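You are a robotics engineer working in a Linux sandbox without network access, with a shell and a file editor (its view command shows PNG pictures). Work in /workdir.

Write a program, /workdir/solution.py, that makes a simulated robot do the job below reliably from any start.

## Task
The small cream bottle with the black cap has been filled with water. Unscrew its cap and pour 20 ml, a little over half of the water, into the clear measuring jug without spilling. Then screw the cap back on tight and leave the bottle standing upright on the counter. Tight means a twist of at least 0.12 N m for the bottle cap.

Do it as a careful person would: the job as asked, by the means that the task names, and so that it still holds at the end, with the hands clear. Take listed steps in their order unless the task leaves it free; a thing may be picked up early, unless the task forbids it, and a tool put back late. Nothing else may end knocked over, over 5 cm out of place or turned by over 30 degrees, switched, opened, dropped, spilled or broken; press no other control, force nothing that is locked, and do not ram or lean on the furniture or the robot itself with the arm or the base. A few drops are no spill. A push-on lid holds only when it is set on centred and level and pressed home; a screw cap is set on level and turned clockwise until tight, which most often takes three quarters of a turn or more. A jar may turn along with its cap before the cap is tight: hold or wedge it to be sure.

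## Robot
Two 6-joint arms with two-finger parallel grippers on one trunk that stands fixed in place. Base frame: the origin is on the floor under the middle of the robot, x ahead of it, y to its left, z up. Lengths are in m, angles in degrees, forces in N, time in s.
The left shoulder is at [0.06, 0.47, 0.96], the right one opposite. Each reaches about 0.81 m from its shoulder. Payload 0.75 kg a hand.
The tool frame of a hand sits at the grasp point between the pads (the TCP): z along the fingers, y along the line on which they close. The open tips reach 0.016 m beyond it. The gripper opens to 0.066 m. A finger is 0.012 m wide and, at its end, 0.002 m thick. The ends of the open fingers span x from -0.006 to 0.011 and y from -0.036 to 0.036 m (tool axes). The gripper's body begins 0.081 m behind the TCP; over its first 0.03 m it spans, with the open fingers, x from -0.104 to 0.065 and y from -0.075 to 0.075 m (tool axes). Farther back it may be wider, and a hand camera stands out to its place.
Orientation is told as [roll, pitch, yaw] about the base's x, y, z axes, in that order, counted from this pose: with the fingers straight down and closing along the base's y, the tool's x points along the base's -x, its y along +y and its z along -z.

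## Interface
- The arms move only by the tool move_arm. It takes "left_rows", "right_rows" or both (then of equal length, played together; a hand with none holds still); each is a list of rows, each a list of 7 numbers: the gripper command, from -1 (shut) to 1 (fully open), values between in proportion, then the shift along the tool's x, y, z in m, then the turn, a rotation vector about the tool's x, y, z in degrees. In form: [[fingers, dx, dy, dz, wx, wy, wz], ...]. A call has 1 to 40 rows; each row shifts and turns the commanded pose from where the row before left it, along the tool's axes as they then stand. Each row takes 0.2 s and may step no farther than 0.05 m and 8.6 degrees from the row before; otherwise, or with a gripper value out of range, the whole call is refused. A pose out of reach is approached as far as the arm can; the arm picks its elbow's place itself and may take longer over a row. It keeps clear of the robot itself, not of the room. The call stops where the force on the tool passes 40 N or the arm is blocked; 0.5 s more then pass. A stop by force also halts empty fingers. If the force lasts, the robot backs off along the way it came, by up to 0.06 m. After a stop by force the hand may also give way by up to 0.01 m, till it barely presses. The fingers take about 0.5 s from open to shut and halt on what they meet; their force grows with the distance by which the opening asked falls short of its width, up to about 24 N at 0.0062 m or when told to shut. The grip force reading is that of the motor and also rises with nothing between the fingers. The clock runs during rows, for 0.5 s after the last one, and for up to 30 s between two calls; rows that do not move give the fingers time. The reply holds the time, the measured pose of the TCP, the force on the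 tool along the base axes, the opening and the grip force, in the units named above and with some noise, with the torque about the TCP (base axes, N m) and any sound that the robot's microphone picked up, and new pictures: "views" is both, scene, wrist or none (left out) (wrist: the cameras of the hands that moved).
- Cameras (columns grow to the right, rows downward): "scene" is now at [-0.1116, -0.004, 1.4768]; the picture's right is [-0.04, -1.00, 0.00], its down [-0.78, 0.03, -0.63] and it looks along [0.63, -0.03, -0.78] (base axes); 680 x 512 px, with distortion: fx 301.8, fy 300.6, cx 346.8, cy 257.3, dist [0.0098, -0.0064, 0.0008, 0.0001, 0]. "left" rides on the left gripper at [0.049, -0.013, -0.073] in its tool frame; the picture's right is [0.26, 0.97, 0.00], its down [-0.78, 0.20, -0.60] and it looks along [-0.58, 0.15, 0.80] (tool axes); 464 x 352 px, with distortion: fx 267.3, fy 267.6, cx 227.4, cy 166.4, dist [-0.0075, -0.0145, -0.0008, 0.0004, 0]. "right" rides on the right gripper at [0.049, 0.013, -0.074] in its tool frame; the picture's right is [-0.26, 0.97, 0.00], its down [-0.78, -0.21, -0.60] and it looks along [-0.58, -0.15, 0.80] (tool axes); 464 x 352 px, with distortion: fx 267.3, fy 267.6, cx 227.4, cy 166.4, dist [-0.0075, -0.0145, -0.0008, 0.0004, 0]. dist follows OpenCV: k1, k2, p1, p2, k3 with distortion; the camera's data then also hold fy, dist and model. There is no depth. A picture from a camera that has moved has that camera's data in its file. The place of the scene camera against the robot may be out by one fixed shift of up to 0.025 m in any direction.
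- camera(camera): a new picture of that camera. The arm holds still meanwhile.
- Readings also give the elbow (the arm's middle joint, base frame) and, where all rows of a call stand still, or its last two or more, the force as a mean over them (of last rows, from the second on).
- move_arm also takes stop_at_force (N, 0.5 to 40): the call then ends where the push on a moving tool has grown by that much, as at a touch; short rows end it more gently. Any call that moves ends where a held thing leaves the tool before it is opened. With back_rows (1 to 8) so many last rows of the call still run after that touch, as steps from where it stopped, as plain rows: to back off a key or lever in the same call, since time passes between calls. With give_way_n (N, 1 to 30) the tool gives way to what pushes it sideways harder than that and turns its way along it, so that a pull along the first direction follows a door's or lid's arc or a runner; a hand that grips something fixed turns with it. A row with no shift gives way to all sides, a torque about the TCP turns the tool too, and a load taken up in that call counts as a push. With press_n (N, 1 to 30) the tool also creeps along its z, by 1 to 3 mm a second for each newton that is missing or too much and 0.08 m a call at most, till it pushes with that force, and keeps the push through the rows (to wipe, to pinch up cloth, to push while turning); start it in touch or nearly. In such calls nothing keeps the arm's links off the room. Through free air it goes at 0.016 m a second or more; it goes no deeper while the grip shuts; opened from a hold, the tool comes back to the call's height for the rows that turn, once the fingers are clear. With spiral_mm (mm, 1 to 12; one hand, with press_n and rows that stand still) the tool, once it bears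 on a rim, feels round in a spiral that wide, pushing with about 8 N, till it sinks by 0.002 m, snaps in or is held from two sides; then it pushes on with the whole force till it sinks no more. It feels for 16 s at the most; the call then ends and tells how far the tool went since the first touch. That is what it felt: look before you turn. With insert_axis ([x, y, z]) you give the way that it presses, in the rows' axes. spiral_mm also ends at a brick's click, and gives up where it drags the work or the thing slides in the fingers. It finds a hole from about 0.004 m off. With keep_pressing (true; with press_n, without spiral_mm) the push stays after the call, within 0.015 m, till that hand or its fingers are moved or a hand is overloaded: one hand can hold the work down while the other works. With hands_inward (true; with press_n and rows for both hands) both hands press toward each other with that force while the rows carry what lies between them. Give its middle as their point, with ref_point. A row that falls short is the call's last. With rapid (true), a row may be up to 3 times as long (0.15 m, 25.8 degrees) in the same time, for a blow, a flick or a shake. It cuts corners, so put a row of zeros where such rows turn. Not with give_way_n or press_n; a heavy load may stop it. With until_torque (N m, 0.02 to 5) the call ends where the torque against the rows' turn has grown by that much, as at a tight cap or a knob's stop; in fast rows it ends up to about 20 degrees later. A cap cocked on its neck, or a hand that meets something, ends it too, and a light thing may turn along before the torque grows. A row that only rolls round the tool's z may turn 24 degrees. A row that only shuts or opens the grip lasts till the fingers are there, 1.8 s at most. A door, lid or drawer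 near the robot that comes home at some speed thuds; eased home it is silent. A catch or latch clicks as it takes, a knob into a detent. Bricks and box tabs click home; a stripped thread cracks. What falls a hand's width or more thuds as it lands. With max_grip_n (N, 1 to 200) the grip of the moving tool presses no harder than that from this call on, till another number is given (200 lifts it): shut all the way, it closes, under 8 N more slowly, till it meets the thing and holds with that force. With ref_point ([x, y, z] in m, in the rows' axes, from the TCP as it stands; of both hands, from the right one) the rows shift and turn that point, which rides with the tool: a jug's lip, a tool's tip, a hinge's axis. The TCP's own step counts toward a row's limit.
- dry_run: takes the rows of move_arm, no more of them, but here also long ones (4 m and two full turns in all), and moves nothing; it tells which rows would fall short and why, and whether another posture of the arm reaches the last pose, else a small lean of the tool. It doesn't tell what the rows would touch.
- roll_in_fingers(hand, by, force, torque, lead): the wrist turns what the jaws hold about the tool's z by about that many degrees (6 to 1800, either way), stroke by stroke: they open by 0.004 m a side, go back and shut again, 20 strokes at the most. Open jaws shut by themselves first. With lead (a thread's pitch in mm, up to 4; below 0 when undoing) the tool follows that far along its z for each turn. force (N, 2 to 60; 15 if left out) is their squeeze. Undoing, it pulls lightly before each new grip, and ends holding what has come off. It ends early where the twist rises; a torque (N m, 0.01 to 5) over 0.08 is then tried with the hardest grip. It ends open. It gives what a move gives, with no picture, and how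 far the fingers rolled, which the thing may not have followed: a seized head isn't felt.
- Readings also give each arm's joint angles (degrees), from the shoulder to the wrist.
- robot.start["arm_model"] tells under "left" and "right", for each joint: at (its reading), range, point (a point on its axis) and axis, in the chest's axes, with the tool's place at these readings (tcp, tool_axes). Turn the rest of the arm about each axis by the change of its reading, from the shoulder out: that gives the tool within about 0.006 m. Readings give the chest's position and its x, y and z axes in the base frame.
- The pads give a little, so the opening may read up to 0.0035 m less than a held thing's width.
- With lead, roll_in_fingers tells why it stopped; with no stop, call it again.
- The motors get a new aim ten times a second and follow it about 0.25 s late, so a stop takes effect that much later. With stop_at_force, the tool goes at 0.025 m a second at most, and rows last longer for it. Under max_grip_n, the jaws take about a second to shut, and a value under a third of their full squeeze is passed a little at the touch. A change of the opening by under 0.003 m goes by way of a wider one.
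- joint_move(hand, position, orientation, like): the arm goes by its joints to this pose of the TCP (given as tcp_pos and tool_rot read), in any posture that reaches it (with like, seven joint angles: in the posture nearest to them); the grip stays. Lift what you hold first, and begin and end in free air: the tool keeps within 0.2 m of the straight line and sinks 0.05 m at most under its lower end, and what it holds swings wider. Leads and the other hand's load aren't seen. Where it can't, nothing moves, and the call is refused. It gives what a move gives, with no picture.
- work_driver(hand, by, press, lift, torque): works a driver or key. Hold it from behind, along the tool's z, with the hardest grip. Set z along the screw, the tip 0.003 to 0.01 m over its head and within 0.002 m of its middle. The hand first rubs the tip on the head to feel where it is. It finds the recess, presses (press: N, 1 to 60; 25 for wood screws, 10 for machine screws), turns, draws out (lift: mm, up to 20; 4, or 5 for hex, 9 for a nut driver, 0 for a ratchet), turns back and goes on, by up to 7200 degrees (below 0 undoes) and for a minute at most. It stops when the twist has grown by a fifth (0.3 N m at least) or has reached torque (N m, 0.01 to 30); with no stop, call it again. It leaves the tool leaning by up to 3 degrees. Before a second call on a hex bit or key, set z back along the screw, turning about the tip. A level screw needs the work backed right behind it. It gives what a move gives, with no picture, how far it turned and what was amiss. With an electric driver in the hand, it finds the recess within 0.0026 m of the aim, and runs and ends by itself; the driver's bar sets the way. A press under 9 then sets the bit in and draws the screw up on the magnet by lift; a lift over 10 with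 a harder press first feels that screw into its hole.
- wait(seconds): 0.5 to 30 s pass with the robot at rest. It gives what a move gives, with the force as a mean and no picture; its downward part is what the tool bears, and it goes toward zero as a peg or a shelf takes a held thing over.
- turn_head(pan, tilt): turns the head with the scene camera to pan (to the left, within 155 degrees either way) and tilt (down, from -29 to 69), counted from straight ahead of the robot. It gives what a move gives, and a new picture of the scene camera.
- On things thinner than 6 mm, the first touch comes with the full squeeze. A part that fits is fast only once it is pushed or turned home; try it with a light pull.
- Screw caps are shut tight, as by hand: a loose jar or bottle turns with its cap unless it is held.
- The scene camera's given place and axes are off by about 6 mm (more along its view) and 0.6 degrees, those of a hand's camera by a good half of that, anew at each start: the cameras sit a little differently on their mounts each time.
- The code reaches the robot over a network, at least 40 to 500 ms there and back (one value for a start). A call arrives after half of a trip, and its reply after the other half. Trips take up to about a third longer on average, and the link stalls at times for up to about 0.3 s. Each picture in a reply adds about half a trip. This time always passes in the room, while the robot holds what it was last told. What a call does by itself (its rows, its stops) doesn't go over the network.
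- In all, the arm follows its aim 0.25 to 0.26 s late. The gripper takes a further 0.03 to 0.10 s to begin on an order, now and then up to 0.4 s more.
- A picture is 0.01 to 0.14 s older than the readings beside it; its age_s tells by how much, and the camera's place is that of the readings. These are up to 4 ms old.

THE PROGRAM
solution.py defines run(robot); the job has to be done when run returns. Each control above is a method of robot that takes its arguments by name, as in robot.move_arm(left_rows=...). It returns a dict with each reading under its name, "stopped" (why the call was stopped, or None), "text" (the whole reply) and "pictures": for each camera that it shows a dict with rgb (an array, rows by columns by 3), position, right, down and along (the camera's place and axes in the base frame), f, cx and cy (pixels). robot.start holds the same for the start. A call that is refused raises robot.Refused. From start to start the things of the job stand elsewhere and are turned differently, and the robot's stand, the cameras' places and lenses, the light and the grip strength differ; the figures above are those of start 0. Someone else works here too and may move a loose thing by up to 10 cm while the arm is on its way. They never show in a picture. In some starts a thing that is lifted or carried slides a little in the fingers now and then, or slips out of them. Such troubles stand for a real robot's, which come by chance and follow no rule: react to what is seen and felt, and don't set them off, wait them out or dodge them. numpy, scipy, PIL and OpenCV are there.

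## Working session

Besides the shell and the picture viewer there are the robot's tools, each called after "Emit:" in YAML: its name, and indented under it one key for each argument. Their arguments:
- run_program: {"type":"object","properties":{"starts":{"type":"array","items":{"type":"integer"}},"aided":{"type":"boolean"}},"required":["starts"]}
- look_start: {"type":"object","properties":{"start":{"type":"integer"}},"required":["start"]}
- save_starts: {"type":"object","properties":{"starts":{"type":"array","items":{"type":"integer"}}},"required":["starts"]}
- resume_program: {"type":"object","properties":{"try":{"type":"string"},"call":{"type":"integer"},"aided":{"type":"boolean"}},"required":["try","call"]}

Start 0 reads:
time: 0.0
left_tcp_pos: [0.3217, 0.3601, 1.153]
left_tool_rot: [0.2, 0.3, 0.0]
left_ft_force: [-0.2, 0.0, 0.1]
left_torque: [-0.04, -0.01, -0.02]
left_finger_gap: 0.0661
left_finger_force: 0.1
left_joint angles: [22.8, -11.5, 0.0, 84.7, -0.1, 107.2, 22.8]
left_elbow: [0.0573, 0.473, 1.2667]
right_tcp_pos: [0.3003, -0.4696, 1.1581]
right_tool_rot: [0.1, 0.3, 0.2]
right_ft_force: [-0.4, 0.2, -0.1]
right_torque: [0.04, 0.04, 0.03]
right_finger_gap: 0.0659
right_finger_force: 0.0
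right_joint angles: [0.0, -19.3, 0.0, 90.8, 0.1, 108.8, -0.2]
right_elbow: [0.0168, -0.4686, 1.2651]
chest position: [0.0, -0.0001, 0.9601]
chest axes: [[1.0, 0.0, 0.0], [0.0, 1.0, 0.0], [0.0, 0.0, 1.0]]
head pan, tilt: [-2.4, 51.0]
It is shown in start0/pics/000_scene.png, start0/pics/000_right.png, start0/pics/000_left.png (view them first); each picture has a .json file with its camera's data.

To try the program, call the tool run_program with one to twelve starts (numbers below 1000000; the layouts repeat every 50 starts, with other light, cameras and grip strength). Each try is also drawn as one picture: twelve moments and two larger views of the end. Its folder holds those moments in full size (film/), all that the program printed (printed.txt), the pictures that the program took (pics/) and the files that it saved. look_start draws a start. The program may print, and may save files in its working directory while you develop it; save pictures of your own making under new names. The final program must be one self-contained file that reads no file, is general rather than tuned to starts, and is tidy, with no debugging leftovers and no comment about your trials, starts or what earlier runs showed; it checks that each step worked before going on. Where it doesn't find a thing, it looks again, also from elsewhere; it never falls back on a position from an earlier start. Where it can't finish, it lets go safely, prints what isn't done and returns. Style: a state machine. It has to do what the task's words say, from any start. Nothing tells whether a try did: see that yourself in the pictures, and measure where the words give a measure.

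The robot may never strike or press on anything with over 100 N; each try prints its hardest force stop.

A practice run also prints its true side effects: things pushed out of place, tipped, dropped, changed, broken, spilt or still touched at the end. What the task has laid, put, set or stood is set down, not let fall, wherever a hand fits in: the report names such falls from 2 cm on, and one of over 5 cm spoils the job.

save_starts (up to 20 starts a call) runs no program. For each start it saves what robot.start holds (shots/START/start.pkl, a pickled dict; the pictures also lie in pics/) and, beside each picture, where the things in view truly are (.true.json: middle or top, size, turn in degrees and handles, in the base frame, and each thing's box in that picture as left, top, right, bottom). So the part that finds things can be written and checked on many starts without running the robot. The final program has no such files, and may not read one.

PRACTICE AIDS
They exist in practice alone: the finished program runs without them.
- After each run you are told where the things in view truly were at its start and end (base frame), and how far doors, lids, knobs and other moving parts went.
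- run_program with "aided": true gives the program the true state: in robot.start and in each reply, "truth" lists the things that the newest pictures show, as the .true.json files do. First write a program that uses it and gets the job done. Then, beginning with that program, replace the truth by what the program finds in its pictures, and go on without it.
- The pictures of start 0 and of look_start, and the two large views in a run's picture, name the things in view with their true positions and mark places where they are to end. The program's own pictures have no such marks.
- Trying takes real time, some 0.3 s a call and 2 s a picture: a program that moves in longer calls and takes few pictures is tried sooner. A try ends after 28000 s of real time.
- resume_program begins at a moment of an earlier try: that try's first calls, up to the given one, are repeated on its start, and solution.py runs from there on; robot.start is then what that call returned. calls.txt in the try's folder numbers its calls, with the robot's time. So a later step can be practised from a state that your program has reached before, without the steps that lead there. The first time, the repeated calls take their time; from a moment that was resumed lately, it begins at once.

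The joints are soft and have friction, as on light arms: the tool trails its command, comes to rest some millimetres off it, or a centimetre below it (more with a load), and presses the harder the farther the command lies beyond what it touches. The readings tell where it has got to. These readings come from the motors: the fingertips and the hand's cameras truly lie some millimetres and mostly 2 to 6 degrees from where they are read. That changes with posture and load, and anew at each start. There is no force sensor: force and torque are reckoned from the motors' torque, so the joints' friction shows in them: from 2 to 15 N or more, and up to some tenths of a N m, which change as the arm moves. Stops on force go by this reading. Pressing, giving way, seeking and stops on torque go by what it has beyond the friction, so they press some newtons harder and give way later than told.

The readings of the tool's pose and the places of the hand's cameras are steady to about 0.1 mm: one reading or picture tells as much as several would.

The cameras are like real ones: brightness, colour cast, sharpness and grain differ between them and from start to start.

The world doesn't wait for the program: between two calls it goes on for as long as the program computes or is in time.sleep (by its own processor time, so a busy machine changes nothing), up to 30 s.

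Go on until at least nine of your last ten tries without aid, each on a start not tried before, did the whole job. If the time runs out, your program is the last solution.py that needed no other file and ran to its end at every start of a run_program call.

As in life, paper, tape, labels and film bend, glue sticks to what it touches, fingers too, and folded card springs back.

```bash
cd /workdir; ls -laR . | head -50; cat start0/pics/*.json; nproc; free -g; python3 -V; pip list 2>/dev/null
```

```text
.:
total 16
drwxr-xr-x  4 agent agent 4096 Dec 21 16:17 .
drwxr-xr-x 22 root  root  4096 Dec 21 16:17 ..
drwxr-xr-x  2 agent agent 4096 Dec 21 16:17 pics
drwxr-xr-x  3 agent agent 4096 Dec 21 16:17 start0

./pics:
total 8
drwxr-xr-x 2 agent agent 4096 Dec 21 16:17 .
drwxr-xr-x 4 agent agent 4096 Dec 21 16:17 ..

./start0:
total 12
drwxr-xr-x 3 agent agent 4096 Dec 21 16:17 .
drwxr-xr-x 4 agent agent 4096 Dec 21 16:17 ..
drwxr-xr-x 2 agent agent 4096 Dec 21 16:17 pics

./start0/pics:
total 756
drwxr-xr-x 2 agent agent   4096 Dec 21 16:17 .
drwxr-xr-x 3 agent agent   4096 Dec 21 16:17 ..
-rw-r--r-- 1 agent agent    278 Jan  1  1970 000_left.json
-rw-r--r-- 1 agent agent 166120 Jan  1  1970 000_left.png
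-rw-r--r-- 1 agent agent    281 Jan  1  1970 000_right.json
-rw-r--r-- 1 agent agent 172807 Jan  1  1970 000_right.png
-rw-r--r-- 1 agent agent    277 Jan  1  1970 000_scene.json
-rw-r--r-- 1 agent agent 407879 Jan  1  1970 000_scene.png
{"position": [0.2726, 0.3465, 1.2269], "right": [-0.2551, 0.9669, 0.0049], "down": [0.7799, 0.2027, 0.5923], "along": [0.5716, 0.1548, -0.8058], "f": 267.3, "cx": 227.4, "cy": 166.4, "fy": 267.6, "dist": [-0.0075, -0.0145, -0.0008, 0.0004, 0], "model": "radial", "age_s": 0.054}{"position": [0.2521, -0.4565, 1.2328], "right": [0.2536, 0.9673, -0.0004], "down": [0.7795, -0.2042, 0.5922], "along": [0.5727, -0.1505, -0.8058], "f": 267.3, "cx": 227.4, "cy": 166.4, "fy": 267.6, "dist": [-0.0075, -0.0145, -0.0008, 0.0004, 0], "model": "radial", "age_s": 0.026}{"position": [-0.1116, -0.004, 1.4768], "right": [-0.0424, -0.9991, 0.0], "down": [-0.7768, 0.033, -0.6288], "along": [0.6283, -0.0267, -0.7775], "f": 301.8, "cx": 346.8, "cy": 257.3, "fy": 300.6, "dist": [0.0098, -0.0064, 0.0008, 0.0001, 0], "model": "radial", "age_s": 0.029}2
               total        used        free      shared  buff/cache   available
Mem:               3           0           3           0           0           3
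Swap:              0           0           0
Python 3.13.15
```

View /workdir/start0/pics/000_scene.png

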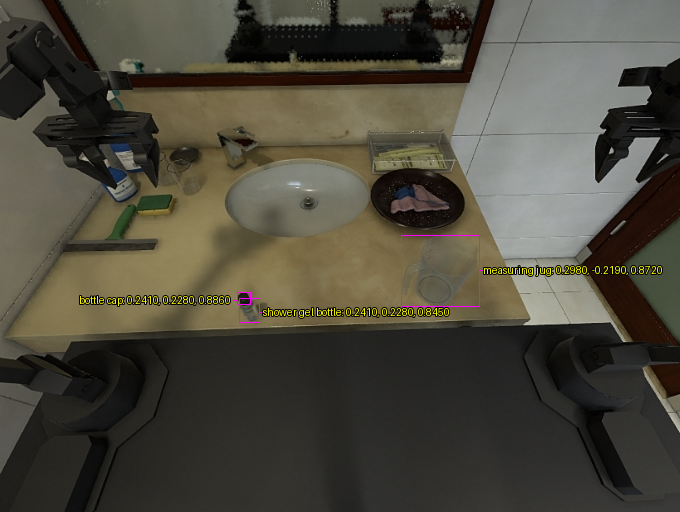

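View /workdir/start0/pics/000_right.png

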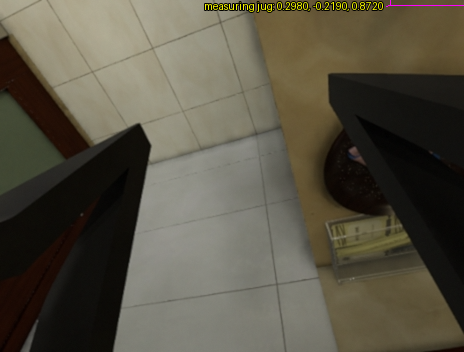

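View /workdir/start0/pics/000_left.png

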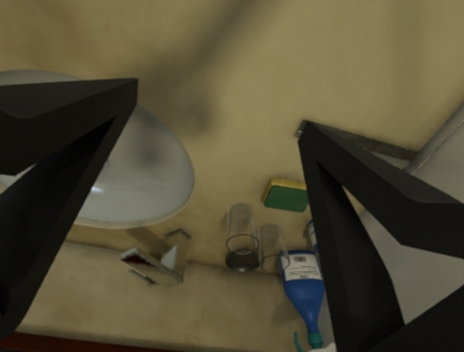

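Emit:
save_starts:
  starts: [0,1,2,3,4,5,6,7,8,9,10,11,12,13,14,15,16,17,18,19]

```text
shots/0: start.pkl, pics/000_scene.true.json, pics/000_right.true.json, pics/000_left.true.json
shots/1: start.pkl, pics/000_scene.true.json, pics/000_right.true.json, pics/000_left.true.json
shots/2: start.pkl, pics/000_scene.true.json, pics/000_right.true.json, pics/000_left.true.json
shots/3: start.pkl, pics/000_scene.true.json, pics/000_right.true.json, pics/000_left.true.json
shots/4: start.pkl, pics/000_scene.true.json, pics/000_right.true.json, pics/000_left.true.json
shots/5: start.pkl, pics/000_scene.true.json, pics/000_right.true.json, pics/000_left.true.json
shots/6: start.pkl, pics/000_scene.true.json, pics/000_right.true.json, pics/000_left.true.json
shots/7: start.pkl, pics/000_scene.true.json, pics/000_right.true.json, pics/000_left.true.json
shots/8: start.pkl, pics/000_scene.true.json, pics/000_right.true.json, pics/000_left.true.json
shots/9: start.pkl, pics/000_scene.true.json, pics/000_right.true.json, pics/000_left.true.json
shots/10: start.pkl, pics/000_scene.true.json, pics/000_right.true.json, pics/000_left.true.json
shots/11: start.pkl, pics/000_scene.true.json, pics/000_right.true.json, pics/000_left.true.json
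shots/12: start.pkl, pics/000_scene.true.json, pics/000_right.true.json, pics/000_left.true.json
shots/13: start.pkl, pics/000_scene.true.json, pics/000_right.true.json, pics/000_left.true.json
shots/14: start.pkl, pics/000_scene.true.json, pics/000_right.true.json, pics/000_left.true.json
shots/15: start.pkl, pics/000_scene.true.json, pics/000_right.true.json, pics/000_left.true.json
shots/16: start.pkl, pics/000_scene.true.json, pics/000_right.true.json, pics/000_left.true.json
shots/17: start.pkl, pics/000_scene.true.json, pics/000_right.true.json, pics/000_left.true.json
shots/18: start.pkl, pics/000_scene.true.json, pics/000_right.true.json, pics/000_left.true.json
shots/19: start.pkl, pics/000_scene.true.json, pics/000_right.true.json, pics/000_left.true.json
```

Emit:
look_start:
  start: 1

```text
time: 0.0
left_tcp_pos: [0.2646, 0.1198, 1.1511]
left_tool_rot: [0.6, 0.4, -0.1]
left_ft_force: [-0.2, 1.0, -0.2]
left_torque: [0.01, 0.0, -0.04]
left_finger_gap: 0.0662
left_finger_force: 0.0
left_joint angles: [59.7, 14.1, 0.0, 53.6, 0.1, 113.1, 59.6]
left_elbow: [0.1281, 0.3561, 1.2358]
right_tcp_pos: [0.2697, -0.1055, 1.152]
right_tool_rot: [-0.5, 0.2, 0.0]
right_ft_force: [0.3, 1.1, 0.7]
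right_torque: [-0.02, 0.0, 0.0]
right_finger_gap: 0.066
right_finger_force: 0.2
right_joint angles: [60.1, 18.1, 0.0, 47.3, 0.0, 115.2, 60.0]
right_elbow: [0.134, -0.3396, 1.2285]
chest position: [0.0003, 0.0001, 0.9601]
chest axes: [[1.0, -0.0002, 0.0], [0.0002, 1.0, 0.0], [0.0, 0.0, 1.0]]
head pan, tilt: [-11.5, 45.9]
pictures: runs/002_start1/pics/000_scene.png, runs/002_start1/pics/000_right.png, runs/002_start1/pics/000_left.png
```

```bash
cd /workdir; cat shots/0/pics/000_scene.true.json; echo; python3 -c "
import pickle,json
s=pickle.load(open('shots/0/start.pkl','rb'))
for k,v in s.items():
    if k=='pictures':
        for c,p in v.items(): print(c,{a:(b if a!='rgb' else b.shape) for a,b in p.items()})
    else: print(k,v)
for i in range(20):
    s=pickle.load(open(f'shots/{i}/start.pkl','rb'))
    t=json.load(open(f'shots/{i}/pics/000_scene.true.json'))
    print(i,s['left_tcp_pos'],s['right_tcp_pos'],s['pictures']['scene']['position'],s['head pan, tilt'])
    print('    ',t)
"
```

```text
{"time_s": 0.0, "things": [{"name": "shower gel bottle", "centre": [0.241, 0.228, 0.845], "size": [0.031, 0.031, 0.09], "yaw": 97.0, "tilt": 0, "foot_top_z": [0.8, 0.89], "box": [239, 298, 259, 322]}, {"name": "measuring jug", "centre": [0.298, -0.219, 0.872], "size": [0.173, 0.12, 0.145], "yaw": 107.0, "tilt": 0, "foot_top_z": [0.8, 0.945], "handles": [[0.275, -0.142, 0.88]], "box": [401, 235, 479, 306]}, {"name": "bottle cap", "centre": [0.241, 0.228, 0.886], "size": [0.024, 0.024, 0.015], "yaw": 97.0, "tilt": 0, "foot_top_z": [0.878, 0.893], "box": [237, 292, 250, 304]}]}
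stopped None
text time: 0.0
left_tcp_pos: [0.3217, 0.3601, 1.153]
left_tool_rot: [0.2, 0.3, 0.0]
left_ft_force: [-0.2, 0.0, 0.1]
left_torque: [-0.04, -0.01, -0.02]
left_finger_gap: 0.0661
left_finger_force: 0.1
left_joint angles: [22.8, -11.5, 0.0, 84.7, -0.1, 107.2, 22.8]
left_elbow: [0.0573, 0.473, 1.2667]
right_tcp_pos: [0.3003, -0.4696, 1.1581]
right_tool_rot: [0.1, 0.3, 0.2]
right_ft_force: [-0.4, 0.2, -0.1]
right_torque: [0.04, 0.04, 0.03]
right_finger_gap: 0.0659
right_finger_force: 0.0
right_joint angles: [0.0, -19.3, 0.0, 90.8, 0.1, 108.8, -0.2]
right_elbow: [0.0168, -0.4686, 1.2651]
chest position: [0.0, -0.0001, 0.9601]
chest axes: [[1.0, 0.0, 0.0], [0.0, 1.0, 0.0], [0.0, 0.0, 1.0]]
head pan, tilt: [-2.4, 51.0]
time 0.0
left_tcp_pos [0.3217, 0.3601, 1.153]
left_tool_rot [0.2, 0.3, 0.0]
left_ft_force [-0.2, 0.0, 0.1]
left_torque [-0.04, -0.01, -0.02]
left_finger_gap 0.0661
left_finger_force 0.1
left_joint angles [22.8, -11.5, 0.0, 84.7, -0.1, 107.2, 22.8]
left_elbow [0.0573, 0.473, 1.2667]
right_tcp_pos [0.3003, -0.4696, 1.1581]
right_tool_rot [0.1, 0.3, 0.2]
right_ft_force [-0.4, 0.2, -0.1]
right_torque [0.04, 0.04, 0.03]
right_finger_gap 0.0659
right_finger_force 0.0
right_joint angles [0.0, -19.3, 0.0, 90.8, 0.1, 108.8, -0.2]
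right_elbow [0.0168, -0.4686, 1.2651]
chest position [0.0, -0.0001, 0.9601]
chest axes [[1.0, 0.0, 0.0], [0.0, 1.0, 0.0], [0.0, 0.0, 1.0]]
head pan, tilt [-2.4, 51.0]
scene {'position': array([-0.1116, -0.004 ,  1.4768]), 'right': array([-0.0424, -0.9991,  0.    ]), 'down': array([-0.7768,  0.033 , -0.6288]), 'along': array([ 0.6283, -0.0267, -0.7775]), 'f': 301.8, 'cx': 346.8, 'cy': 257.3, 'fy': 300.6, 'dist': array([ 0.0098, -0.0064,  0.0008,  0.0001,  0.    ]), 'model': 'radial', 'age_s': 0.029, 'rgb': (512, 680, 3)}
right {'position': array([ 0.2521, -0.4565,  1.2328]), 'right': array([ 2.536e-01,  9.673e-01, -4.000e-04]), 'down': array([ 0.7795, -0.2042,  0.5922]), 'along': array([ 0.5727, -0.1505, -0.8058]), 'f': 267.3, 'cx': 227.4, 'cy': 166.4, 'fy': 267.6, 'dist': array([-0.0075, -0.0145, -0.0008,  0.0004,  0.    ]), 'model': 'radial', 'age_s': 0.026, 'rgb': (352, 464, 3)}
left {'position': array([0.2726, 0.3465, 1.2269]), 'right': array([-0.2551,  0.9669,  0.0049]), 'down': array([0.7799, 0.2027, 0.5923]), 'along': array([ 0.5716,  0.1548, -0.8058]), 'f': 267.3, 'cx': 227.4, 'cy': 166.4, 'fy': 267.6, 'dist': array([-0.0075, -0.0145, -0.0008,  0.0004,  0.    ]), 'model': 'radial', 'age_s': 0.054, 'rgb': (352, 464, 3)}
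arm_model {'left': {'at': [22.84, -11.53, 0.0, 84.73, -0.06, 107.24, 22.76], 'range': [[-175.0, 175.0], [-104.0, 70.0], [0.0, 0.0], [2.0, 178.0], [-175.0, 175.0], [-105.0, 126.0], [-175.0, 175.0]], 'point': [[0.06, 0.47, -0.048], [0.06, 0.47, 0.0], [0.06, 0.47, 0.0], [0.0585, 0.4706, 0.3058], [0.2349, 0.3963, 0.3637], [0.3232, 0.3592, 0.3926], [0.3225, 0.3596, 0.2879]], 'axis': [[0.0, 0.0, -1.0], [0.3882, 0.9216, 0.0], [0.0, 0.0, 0.0], [0.3882, 0.9216, 0.0], [-0.8822, 0.3716, -0.2892], [0.3879, 0.9217, 0.001], [0.0066, -0.0039, 1.0]], 'slides': [False, False, False, False, False, False, False], 'tcp': [0.3219, 0.3599, 0.1929], 'tool_axes': [[-1.0, 0.0004, 0.0058], [0.0004, 1.0, 0.0039], [-0.0058, 0.0039, -1.0]]}, 'right': {'at': [0.01, -19.29, 0.0, 90.78, 0.09, 108.83, -0.2], 'range': [[-175.0, 175.0], [-104.0, 70.0], [0.0, 0.0], [2.0, 178.0], [-175.0, 175.0], [-105.0, 126.0], [-175.0, 175.0]], 'point': [[0.06, -0.47, -0.0481], [0.06, -0.47, 0.0], [0.06, -0.47, 0.0], [0.0171, -0.47, 0.3028], [0.2068, -0.47, 0.3663], [0.3016, -0.47, 0.398], [0.301, -0.4698, 0.2933]], 'axis': [[0.0, 0.0, 1.0], [-0.0001, 1.0, 0.0], [0.0, 0.0, 0.0], [-0.0001, 1.0, 0.0], [0.9483, 0.0001, 0.3173], [-0.0006, 1.0, 0.0014], [-0.0057, 0.0014, -1.0]], 'slides': [False, False, False, False, False, False, False], 'tcp': [0.3005, -0.4697, 0.1983], 'tool_axes': [[-1.0, -0.0032, 0.0049], [-0.0032, 1.0, 0.0014], [-0.0049, 0.0014, -1.0]]}}
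0 [0.3217, 0.3601, 1.153] [0.3003, -0.4696, 1.1581] [-0.1116 -0.004   1.4768] [-2.4, 51.0]
     {'time_s': 0.0, 'things': [{'name': 'shower gel bottle', 'centre': [0.241, 0.228, 0.845], 'size': [0.031, 0.031, 0.09], 'yaw': 97.0, 'tilt': 0, 'foot_top_z': [0.8, 0.89], 'box': [239, 298, 259, 322]}, {'name': 'measuring jug', 'centre': [0.298, -0.219, 0.872], 'size': [0.173, 0.12, 0.145], 'yaw': 107.0, 'tilt': 0, 'foot_top_z': [0.8, 0.945], 'handles': [[0.275, -0.142, 0.88]], 'box': [401, 235, 479, 306]}, {'name': 'bottle cap', 'centre': [0.241, 0.228, 0.886], 'size': [0.024, 0.024, 0.015], 'yaw': 97.0, 'tilt': 0, 'foot_top_z': [0.878, 0.893], 'box': [237, 292, 250, 304]}]}
1 [0.2646, 0.1198, 1.1511] [0.2697, -0.1055, 1.152] [-0.107  -0.0203  1.4856] [-11.5, 45.9]
     {'time_s': 0.0, 'things': [{'name': 'shower gel bottle', 'centre': [0.475, 0.162, 0.845], 'size': [0.031, 0.031, 0.09], 'yaw': -165.0, 'tilt': 0, 'foot_top_z': [0.8, 0.89], 'box': [215, 275, 234, 301]}, {'name': 'measuring jug', 'centre': [0.378, -0.26, 0.872], 'size': [0.173, 0.12, 0.145], 'yaw': 55.0, 'tilt': 0, 'foot_top_z': [0.8, 0.945], 'handles': [[0.425, -0.194, 0.88]], 'box': [373, 241, 454, 319]}, {'name': 'bottle cap', 'centre': [0.475, 0.162, 0.886], 'size': [0.024, 0.024, 0.015], 'yaw': -165.0, 'tilt': 0, 'foot_top_z': [0.878, 0.893], 'box': [213, 268, 225, 279]}]}
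2 [0.2912, 0.3606, 1.1525] [0.3008, -0.47, 1.1586] [-0.1263  0.0111  1.4623] [7.9, 60.4]
     {'time_s': 0.0, 'things': [{'name': 'shower gel bottle', 'centre': [0.311, 0.356, 0.845], 'size': [0.031, 0.031, 0.09], 'yaw': -132.0, 'tilt': 0, 'foot_top_z': [0.8, 0.89], 'box': [213, 189, 234, 216]}, {'name': 'measuring jug', 'centre': [0.398, -0.151, 0.872], 'size': [0.173, 0.12, 0.145], 'yaw': 75.0, 'tilt': 0, 'foot_top_z': [0.8, 0.945], 'handles': [[0.419, -0.073, 0.88]], 'box': [412, 143, 504, 225]}, {'name': 'bottle cap', 'centre': [0.311, 0.356, 0.886], 'size': [0.024, 0.024, 0.015], 'yaw': -132.0, 'tilt': 0, 'foot_top_z': [0.878, 0.893], 'box': [209, 181, 223, 194]}]}
3 [0.3019, 0.1863, 1.152] [0.3003, -0.4703, 1.158] [-0.12    0.0239  1.4708] [15.3, 54.7]
     {'time_s': 0.0, 'things': [{'name': 'shower gel bottle', 'centre': [0.477, 0.129, 0.845], 'size': [0.031, 0.031, 0.09], 'yaw': -114.0, 'tilt': 0, 'foot_top_z': [0.8, 0.89], 'box': [353, 193, 367, 219]}, {'name': 'measuring jug', 'centre': [0.36, -0.007, 0.872], 'size': [0.173, 0.12, 0.145], 'yaw': 134.0, 'tilt': 0, 'foot_top_z': [0.8, 0.945], 'handles': [[0.304, 0.051, 0.88]], 'box': [373, 196, 451, 276]}, {'name': 'bottle cap', 'centre': [0.477, 0.129, 0.886], 'size': [0.024, 0.024, 0.015], 'yaw': -114.0, 'tilt': 0, 'foot_top_z': [0.878, 0.893], 'box': [356, 185, 366, 195]}]}
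4 [0.2925, 0.2005, 1.1521] [0.2794, -0.0782, 1.1505] [-0.1013 -0.0074  1.4917] [-4.0, 42.6]
     {'time_s': 0.0, 'things': [{'name': 'shower gel bottle', 'centre': [0.418, 0.109, 0.845], 'size': [0.031, 0.031, 0.09], 'yaw': 123.0, 'tilt': 0, 'foot_top_z': [0.8, 0.89], 'box': [287, 289, 300, 310]}, {'name': 'measuring jug', 'centre': [0.406, -0.043, 0.872], 'size': [0.173, 0.12, 0.145], 'yaw': 109.0, 'tilt': 0, 'foot_top_z': [0.8, 0.945], 'handles': [[0.38, 0.033, 0.88]], 'box': [314, 258, 373, 319]}, {'name': 'bottle cap', 'centre': [0.418, 0.109, 0.886], 'size': [0.024, 0.024, 0.015], 'yaw': 123.0, 'tilt': 0, 'foot_top_z': [0.878, 0.893], 'box': [287, 283, 295, 293]}]}
5 [0.3002, 0.47, 1.1579] [0.2877, -0.2076, 1.152] [-0.0955 -0.0096  1.503 ] [-4.9, 36.6]
     {'time_s': 0.0, 'things': [{'name': 'shower gel bottle', 'centre': [0.496, 0.012, 0.845], 'size': [0.031, 0.031, 0.09], 'yaw': -160.0, 'tilt': 0, 'foot_top_z': [0.8, 0.89], 'box': [314, 313, 327, 337]}, {'name': 'measuring jug', 'centre': [0.509, -0.359, 0.872], 'size': [0.173, 0.12, 0.145], 'yaw': 88.0, 'tilt': 0, 'foot_top_z': [0.8, 0.945], 'handles': [[0.512, -0.279, 0.88]], 'box': [425, 268, 499, 335]}, {'name': 'bottle cap', 'centre': [0.496, 0.012, 0.886], 'size': [0.024, 0.024, 0.015], 'yaw': -160.0, 'tilt': 0, 'foot_top_z': [0.878, 0.893], 'box': [315, 306, 324, 317]}]}
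6 [0.268, 0.3214, 1.185] [0.3006, -0.4697, 1.1583] [-1.0050e-01  1.2000e-03  1.4927e+00] [0.7, 42.0]
     {'time_s': 0.0, 'things': [{'name': 'shower gel bottle', 'centre': [0.328, 0.206, 0.845], 'size': [0.031, 0.031, 0.09], 'yaw': -133.0, 'tilt': 0, 'foot_top_z': [0.8, 0.89], 'box': [240, 333, 260, 360]}, {'name': 'measuring jug', 'centre': [0.414, 0.003, 0.872], 'size': [0.173, 0.12, 0.145], 'yaw': 154.0, 'tilt': 0, 'foot_top_z': [0.8, 0.945], 'handles': [[0.342, 0.039, 0.88]], 'box': [318, 261, 372, 344]}, {'name': 'bottle cap', 'centre': [0.328, 0.206, 0.886], 'size': [0.024, 0.024, 0.015], 'yaw': -133.0, 'tilt': 0, 'foot_top_z': [0.878, 0.893], 'box': [239, 326, 252, 339]}]}
7 [0.2671, 0.2331, 1.1811] [0.3005, -0.4704, 1.1586] [-0.1135 -0.0047  1.4747] [-2.9, 52.3]
     {'time_s': 0.0, 'things': [{'name': 'shower gel bottle', 'centre': [0.363, 0.174, 0.845], 'size': [0.031, 0.031, 0.09], 'yaw': 95.0, 'tilt': 0, 'foot_top_z': [0.8, 0.89], 'box': [255, 252, 271, 275]}, {'name': 'measuring jug', 'centre': [0.285, -0.038, 0.872], 'size': [0.173, 0.12, 0.145], 'yaw': 127.0, 'tilt': 0, 'foot_top_z': [0.8, 0.945], 'handles': [[0.237, 0.026, 0.88]], 'box': [315, 233, 382, 307]}, {'name': 'bottle cap', 'centre': [0.363, 0.174, 0.886], 'size': [0.024, 0.024, 0.015], 'yaw': 95.0, 'tilt': 0, 'foot_top_z': [0.878, 0.893], 'box': [253, 245, 264, 256]}]}
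8 [0.2652, 0.1175, 1.151] [0.2614, -0.1267, 1.1515] [-0.1227 -0.0077  1.4652] [-5.2, 58.4]
     {'time_s': 0.0, 'things': [{'name': 'shower gel bottle', 'centre': [0.358, 0.046, 0.845], 'size': [0.031, 0.031, 0.09], 'yaw': -62.0, 'tilt': 0, 'foot_top_z': [0.8, 0.89], 'box': [299, 197, 316, 224]}, {'name': 'measuring jug', 'centre': [0.378, -0.153, 0.872], 'size': [0.173, 0.12, 0.145], 'yaw': 144.0, 'tilt': 0, 'foot_top_z': [0.8, 0.945], 'handles': [[0.313, -0.106, 0.88]], 'box': [374, 133, 435, 222]}, {'name': 'bottle cap', 'centre': [0.358, 0.046, 0.886], 'size': [0.024, 0.024, 0.015], 'yaw': -62.0, 'tilt': 0, 'foot_top_z': [0.878, 0.893], 'box': [299, 187, 312, 200]}]}
9 [0.2873, 0.2084, 1.1768] [0.3006, -0.4699, 1.1581] [-0.1212 -0.022   1.469 ] [-14.4, 55.9]
     {'time_s': 0.0, 'things': [{'name': 'shower gel bottle', 'centre': [0.324, 0.138, 0.845], 'size': [0.031, 0.031, 0.09], 'yaw': 108.0, 'tilt': 0, 'foot_top_z': [0.8, 0.89], 'box': [217, 264, 239, 289]}, {'name': 'measuring jug', 'centre': [0.44, 0.012, 0.872], 'size': [0.173, 0.12, 0.145], 'yaw': 104.0, 'tilt': 0, 'foot_top_z': [0.8, 0.945], 'handles': [[0.42, 0.09, 0.88]], 'box': [232, 176, 303, 249]}, {'name': 'bottle cap', 'centre': [0.324, 0.138, 0.886], 'size': [0.024, 0.024, 0.015], 'yaw': 108.0, 'tilt': 0, 'foot_top_z': [0.878, 0.893], 'box': [213, 258, 227, 271]}]}
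10 [0.2644, 0.1198, 1.1513] [0.2703, -0.1058, 1.1507] [-0.1024 -0.0173  1.4917] [-9.4, 42.5]
     {'time_s': 0.0, 'things': [{'name': 'shower gel bottle', 'centre': [0.531, 0.101, 0.845], 'size': [0.031, 0.031, 0.09], 'yaw': 20.0, 'tilt': 0, 'foot_top_z': [0.8, 0.89], 'box': [262, 266, 276, 288]}, {'name': 'measuring jug', 'centre': [0.421, -0.288, 0.872], 'size': [0.173, 0.12, 0.145], 'yaw': -143.0, 'tilt': 0, 'foot_top_z': [0.8, 0.945], 'handles': [[0.357, -0.336, 0.88]], 'box': [381, 242, 435, 304]}, {'name': 'bottle cap', 'centre': [0.531, 0.101, 0.886], 'size': [0.024, 0.024, 0.015], 'yaw': 20.0, 'tilt': 0, 'foot_top_z': [0.878, 0.893], 'box': [262, 261, 271, 270]}]}
11 [0.2634, 0.1221, 1.1513] [0.2562, -0.136, 1.1521] [-0.1228  0.0147  1.466 ] [9.8, 57.8]
     {'time_s': 0.0, 'things': [{'name': 'shower gel bottle', 'centre': [0.279, 0.017, 0.845], 'size': [0.031, 0.031, 0.09], 'yaw': 106.0, 'tilt': 0, 'foot_top_z': [0.8, 0.89], 'box': [362, 247, 380, 273]}, {'name': 'measuring jug', 'centre': [0.383, -0.063, 0.872], 'size': [0.173, 0.12, 0.145], 'yaw': -82.0, 'tilt': 0, 'foot_top_z': [0.8, 0.945], 'handles': [[0.394, -0.142, 0.88]], 'box': [377, 168, 462, 252]}, {'name': 'bottle cap', 'centre': [0.279, 0.017, 0.886], 'size': [0.024, 0.024, 0.015], 'yaw': 106.0, 'tilt': 0, 'foot_top_z': [0.878, 0.893], 'box': [366, 238, 379, 252]}]}
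12 [0.2647, 0.1203, 1.151] [0.2779, -0.0852, 1.1513] [-0.1171  0.008   1.4708] [5.1, 54.7]
     {'time_s': 0.0, 'things': [{'name': 'shower gel bottle', 'centre': [0.433, 0.075, 0.845], 'size': [0.031, 0.031, 0.09], 'yaw': -89.0, 'tilt': 0, 'foot_top_z': [0.8, 0.89], 'box': [334, 217, 345, 237]}, {'name': 'measuring jug', 'centre': [0.287, -0.108, 0.872], 'size': [0.173, 0.12, 0.145], 'yaw': -37.0, 'tilt': 0, 'foot_top_z': [0.8, 0.945], 'handles': [[0.351, -0.157, 0.88]], 'box': [379, 229, 434, 298]}, {'name': 'bottle cap', 'centre': [0.433, 0.075, 0.886], 'size': [0.024, 0.024, 0.015], 'yaw': -89.0, 'tilt': 0, 'foot_top_z': [0.878, 0.893], 'box': [335, 210, 344, 219]}]}
13 [0.3119, 0.4447, 1.1531] [0.3007, -0.4698, 1.158] [-0.1069 -0.0057  1.483 ] [-3.3, 47.4]
     {'time_s': 0.0, 'things': [{'name': 'shower gel bottle', 'centre': [0.273, 0.272, 0.845], 'size': [0.031, 0.031, 0.09], 'yaw': 98.0, 'tilt': 0, 'foot_top_z': [0.8, 0.89], 'box': [187, 335, 212, 364]}, {'name': 'measuring jug', 'centre': [0.384, -0.207, 0.872], 'size': [0.173, 0.12, 0.145], 'yaw': 105.0, 'tilt': 0, 'foot_top_z': [0.8, 0.945], 'handles': [[0.364, -0.129, 0.88]], 'box': [394, 237, 477, 319]}, {'name': 'bottle cap', 'centre': [0.273, 0.272, 0.886], 'size': [0.024, 0.024, 0.015], 'yaw': 98.0, 'tilt': 0, 'foot_top_z': [0.878, 0.893], 'box': [183, 328, 199, 342]}]}
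14 [0.3121, 0.4515, 1.1533] [0.3004, -0.4697, 1.1585] [-0.1032  0.0174  1.4905] [9.5, 43.2]
     {'time_s': 0.0, 'things': [{'name': 'shower gel bottle', 'centre': [0.308, 0.28, 0.845], 'size': [0.031, 0.031, 0.09], 'yaw': 27.0, 'tilt': 0, 'foot_top_z': [0.8, 0.89], 'box': [248, 312, 266, 340]}, {'name': 'measuring jug', 'centre': [0.44, 0.013, 0.872], 'size': [0.173, 0.12, 0.145], 'yaw': -94.0, 'tilt': 0, 'foot_top_z': [0.8, 0.945], 'handles': [[0.435, -0.067, 0.88]], 'box': [349, 242, 428, 319]}, {'name': 'bottle cap', 'centre': [0.308, 0.28, 0.886], 'size': [0.024, 0.024, 0.015], 'yaw': 27.0, 'tilt': 0, 'foot_top_z': [0.878, 0.893], 'box': [246, 304, 259, 317]}]}
15 [0.3027, 0.2896, 1.1748] [0.3006, -0.4699, 1.1581] [-0.1229 -0.003   1.4647] [-2.0, 58.7]
     {'time_s': 0.0, 'things': [{'name': 'shower gel bottle', 'centre': [0.356, 0.245, 0.845], 'size': [0.031, 0.031, 0.09], 'yaw': 132.0, 'tilt': 0, 'foot_top_z': [0.8, 0.89], 'box': [238, 216, 256, 237]}, {'name': 'measuring jug', 'centre': [0.364, -0.169, 0.872], 'size': [0.173, 0.12, 0.145], 'yaw': 165.0, 'tilt': 0, 'foot_top_z': [0.8, 0.945], 'handles': [[0.286, -0.149, 0.88]], 'box': [376, 171, 425, 246]}, {'name': 'bottle cap', 'centre': [0.356, 0.245, 0.886], 'size': [0.024, 0.024, 0.015], 'yaw': 132.0, 'tilt': 0, 'foot_top_z': [0.878, 0.893], 'box': [236, 209, 246, 220]}]}
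16 [0.2715, 0.319, 1.1871] [0.3007, -0.4705, 1.1584] [-0.1072  0.0051  1.4826] [3.0, 47.6]
     {'time_s': 0.0, 'things': [{'name': 'shower gel bottle', 'centre': [0.285, 0.218, 0.845], 'size': [0.031, 0.031, 0.09], 'yaw': 21.0, 'tilt': 0, 'foot_top_z': [0.8, 0.89], 'box': [257, 301, 274, 322]}, {'name': 'measuring jug', 'centre': [0.357, -0.165, 0.872], 'size': [0.173, 0.12, 0.145], 'yaw': -119.0, 'tilt': 0, 'foot_top_z': [0.8, 0.945], 'handles': [[0.318, -0.235, 0.88]], 'box': [389, 247, 455, 314]}, {'name': 'bottle cap', 'centre': [0.285, 0.218, 0.886], 'size': [0.024, 0.024, 0.015], 'yaw': 21.0, 'tilt': 0, 'foot_top_z': [0.878, 0.893], 'box': [256, 293, 267, 305]}]}
17 [0.2661, 0.3773, 1.1883] [0.3003, -0.4696, 1.1584] [-0.1269  0.0195  1.4631] [13.7, 59.8]
     {'time_s': 0.0, 'things': [{'name': 'shower gel bottle', 'centre': [0.296, 0.31, 0.845], 'size': [0.031, 0.031, 0.09], 'yaw': 57.0, 'tilt': 0, 'foot_top_z': [0.8, 0.89], 'box': [257, 202, 276, 227]}, {'name': 'measuring jug', 'centre': [0.381, -0.052, 0.872], 'size': [0.173, 0.12, 0.145], 'yaw': 72.0, 'tilt': 0, 'foot_top_z': [0.8, 0.945], 'handles': [[0.406, 0.025, 0.88]], 'box': [387, 167, 468, 242]}, {'name': 'bottle cap', 'centre': [0.296, 0.31, 0.886], 'size': [0.024, 0.024, 0.015], 'yaw': 57.0, 'tilt': 0, 'foot_top_z': [0.878, 0.893], 'box': [256, 194, 268, 206]}]}
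18 [0.3033, 0.3355, 1.2007] [0.3004, -0.4701, 1.1582] [-0.0987 -0.0115  1.497 ] [-6.1, 39.7]
     {'time_s': 0.0, 'things': [{'name': 'shower gel bottle', 'centre': [0.427, 0.289, 0.845], 'size': [0.031, 0.031, 0.09], 'yaw': -13.0, 'tilt': 0, 'foot_top_z': [0.8, 0.89], 'box': [182, 326, 204, 354]}, {'name': 'measuring jug', 'centre': [0.487, -0.128, 0.872], 'size': [0.173, 0.12, 0.145], 'yaw': 112.0, 'tilt': 0, 'foot_top_z': [0.8, 0.945], 'handles': [[0.457, -0.054, 0.88]], 'box': [338, 253, 404, 327]}, {'name': 'bottle cap', 'centre': [0.427, 0.289, 0.886], 'size': [0.024, 0.024, 0.015], 'yaw': -13.0, 'tilt': 0, 'foot_top_z': [0.878, 0.893], 'box': [180, 319, 193, 331]}]}
19 [0.283, 0.2137, 1.1519] [0.3006, -0.4703, 1.158] [-0.1311  0.0123  1.4585] [9.2, 63.2]
     {'time_s': 0.0, 'things': [{'name': 'shower gel bottle', 'centre': [0.347, 0.208, 0.845], 'size': [0.031, 0.031, 0.09], 'yaw': -92.0, 'tilt': 0, 'foot_top_z': [0.8, 0.89], 'box': [282, 160, 300, 188]}, {'name': 'measuring jug', 'centre': [0.326, -0.124, 0.872], 'size': [0.173, 0.12, 0.145], 'yaw': 175.0, 'tilt': 0, 'foot_top_z': [0.8, 0.945], 'handles': [[0.246, -0.117, 0.88]], 'box': [412, 131, 483, 230]}, {'name': 'bottle cap', 'centre': [0.347, 0.208, 0.886], 'size': [0.024, 0.024, 0.015], 'yaw': -92.0, 'tilt': 0, 'foot_top_z': [0.878, 0.893], 'box': [282, 151, 294, 164]}]}
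```

View /workdir/runs/002_start1/pics/000_scene.png

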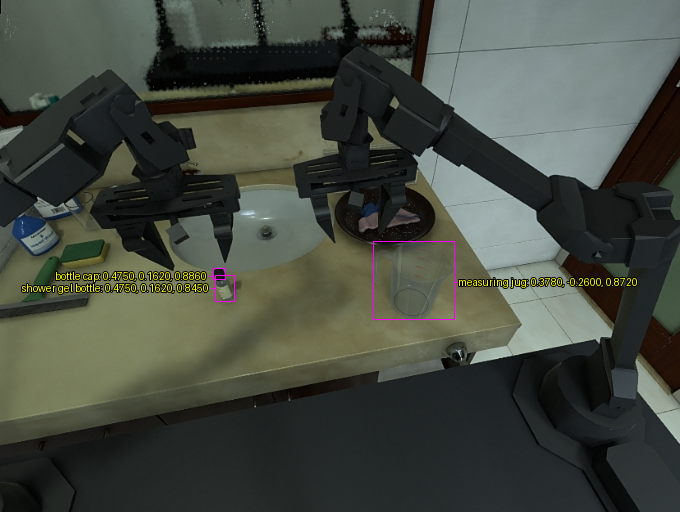

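Emit:
save_starts:
  starts: [20,21,22,23,24,25,26,27,28,29]

```text
shots/20: start.pkl, pics/000_scene.true.json, pics/000_right.true.json, pics/000_left.true.json
shots/21: start.pkl, pics/000_scene.true.json, pics/000_right.true.json, pics/000_left.true.json
shots/22: start.pkl, pics/000_scene.true.json, pics/000_right.true.json, pics/000_left.true.json
shots/23: start.pkl, pics/000_scene.true.json, pics/000_right.true.json, pics/000_left.true.json
shots/24: start.pkl, pics/000_scene.true.json, pics/000_right.true.json, pics/000_left.true.json
shots/25: start.pkl, pics/000_scene.true.json, pics/000_right.true.json, pics/000_left.true.json
shots/26: start.pkl, pics/000_scene.true.json, pics/000_right.true.json, pics/000_left.true.json
shots/27: start.pkl, pics/000_scene.true.json, pics/000_right.true.json, pics/000_left.true.json
shots/28: start.pkl, pics/000_scene.true.json, pics/000_right.true.json, pics/000_left.true.json
shots/29: start.pkl, pics/000_scene.true.json, pics/000_right.true.json, pics/000_left.true.json
```

```bash
cd /workdir; mkdir -p tmp; cat > tools_m.py <<'E'
import sys,cv2,numpy as np
def montage(files,out,cols=3,scale=1.0,labels=None):
    ims=[cv2.imread(f) if isinstance(f,str) else f for f in files]
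    ims=[cv2.resize(i,None,fx=scale,fy=scale,interpolation=cv2.INTER_AREA if scale<1 else cv2.INTER_CUBIC) for i in ims]
    h=max(i.shape[0] for i in ims);w=max(i.shape[1] for i in ims)
    rows=(len(ims)+cols-1)//cols
    M=np.zeros((rows*h,cols*w,3),np.uint8)
    for k,i in enumerate(ims):
        r,c=divmod(k,cols);M[r*h:r*h+i.shape[0],c*w:c*w+i.shape[1]]=i
        if labels: cv2.putText(M,str(labels[k]),(c*w+4,r*h+16),0,0.5,(0,255,255),1)
    cv2.imwrite(out,M)
E
python3 -c "
from tools_m import *
import pickle
for n,R in enumerate([range(0,9),range(9,18),range(18,27)]):
    montage([pickle.load(open(f'shots/{i}/start.pkl','rb'))['pictures']['scene']['rgb'][:,:,::-1].copy() for i in R],f'tmp/m{n}.png',3,1.0,list(R))
"; python3 -c "import cv2,scipy,numpy;print(cv2.__version__,scipy.__version__,numpy.__version__)"; python3 -c "import matplotlib" ; python3 -c "import torch"; python3 -c "import sklearn"; which gcc g++
```

```text
4.12.0 1.16.1 2.3.5Traceback (most recent call last):
  File "<string>", line 1, in <module>
    import matplotlib
ModuleNotFoundError: No module named 'matplotlib'
Traceback (most recent call last):
  File "<string>", line 1, in <module>
    import torch
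ModuleNotFoundError: No module named 'torch'
Traceback (most recent call last):
  File "<string>", line 1, in <module>
    import sklearn
ModuleNotFoundError: No module named 'sklearn'
which: no gcc in (/usr/local/sbin:/usr/local/bin:/usr/sbin:/usr/bin:/sbin:/bin)
which: no g++ in (/usr/local/sbin:/usr/local/bin:/usr/sbin:/usr/bin:/sbin:/bin)
```

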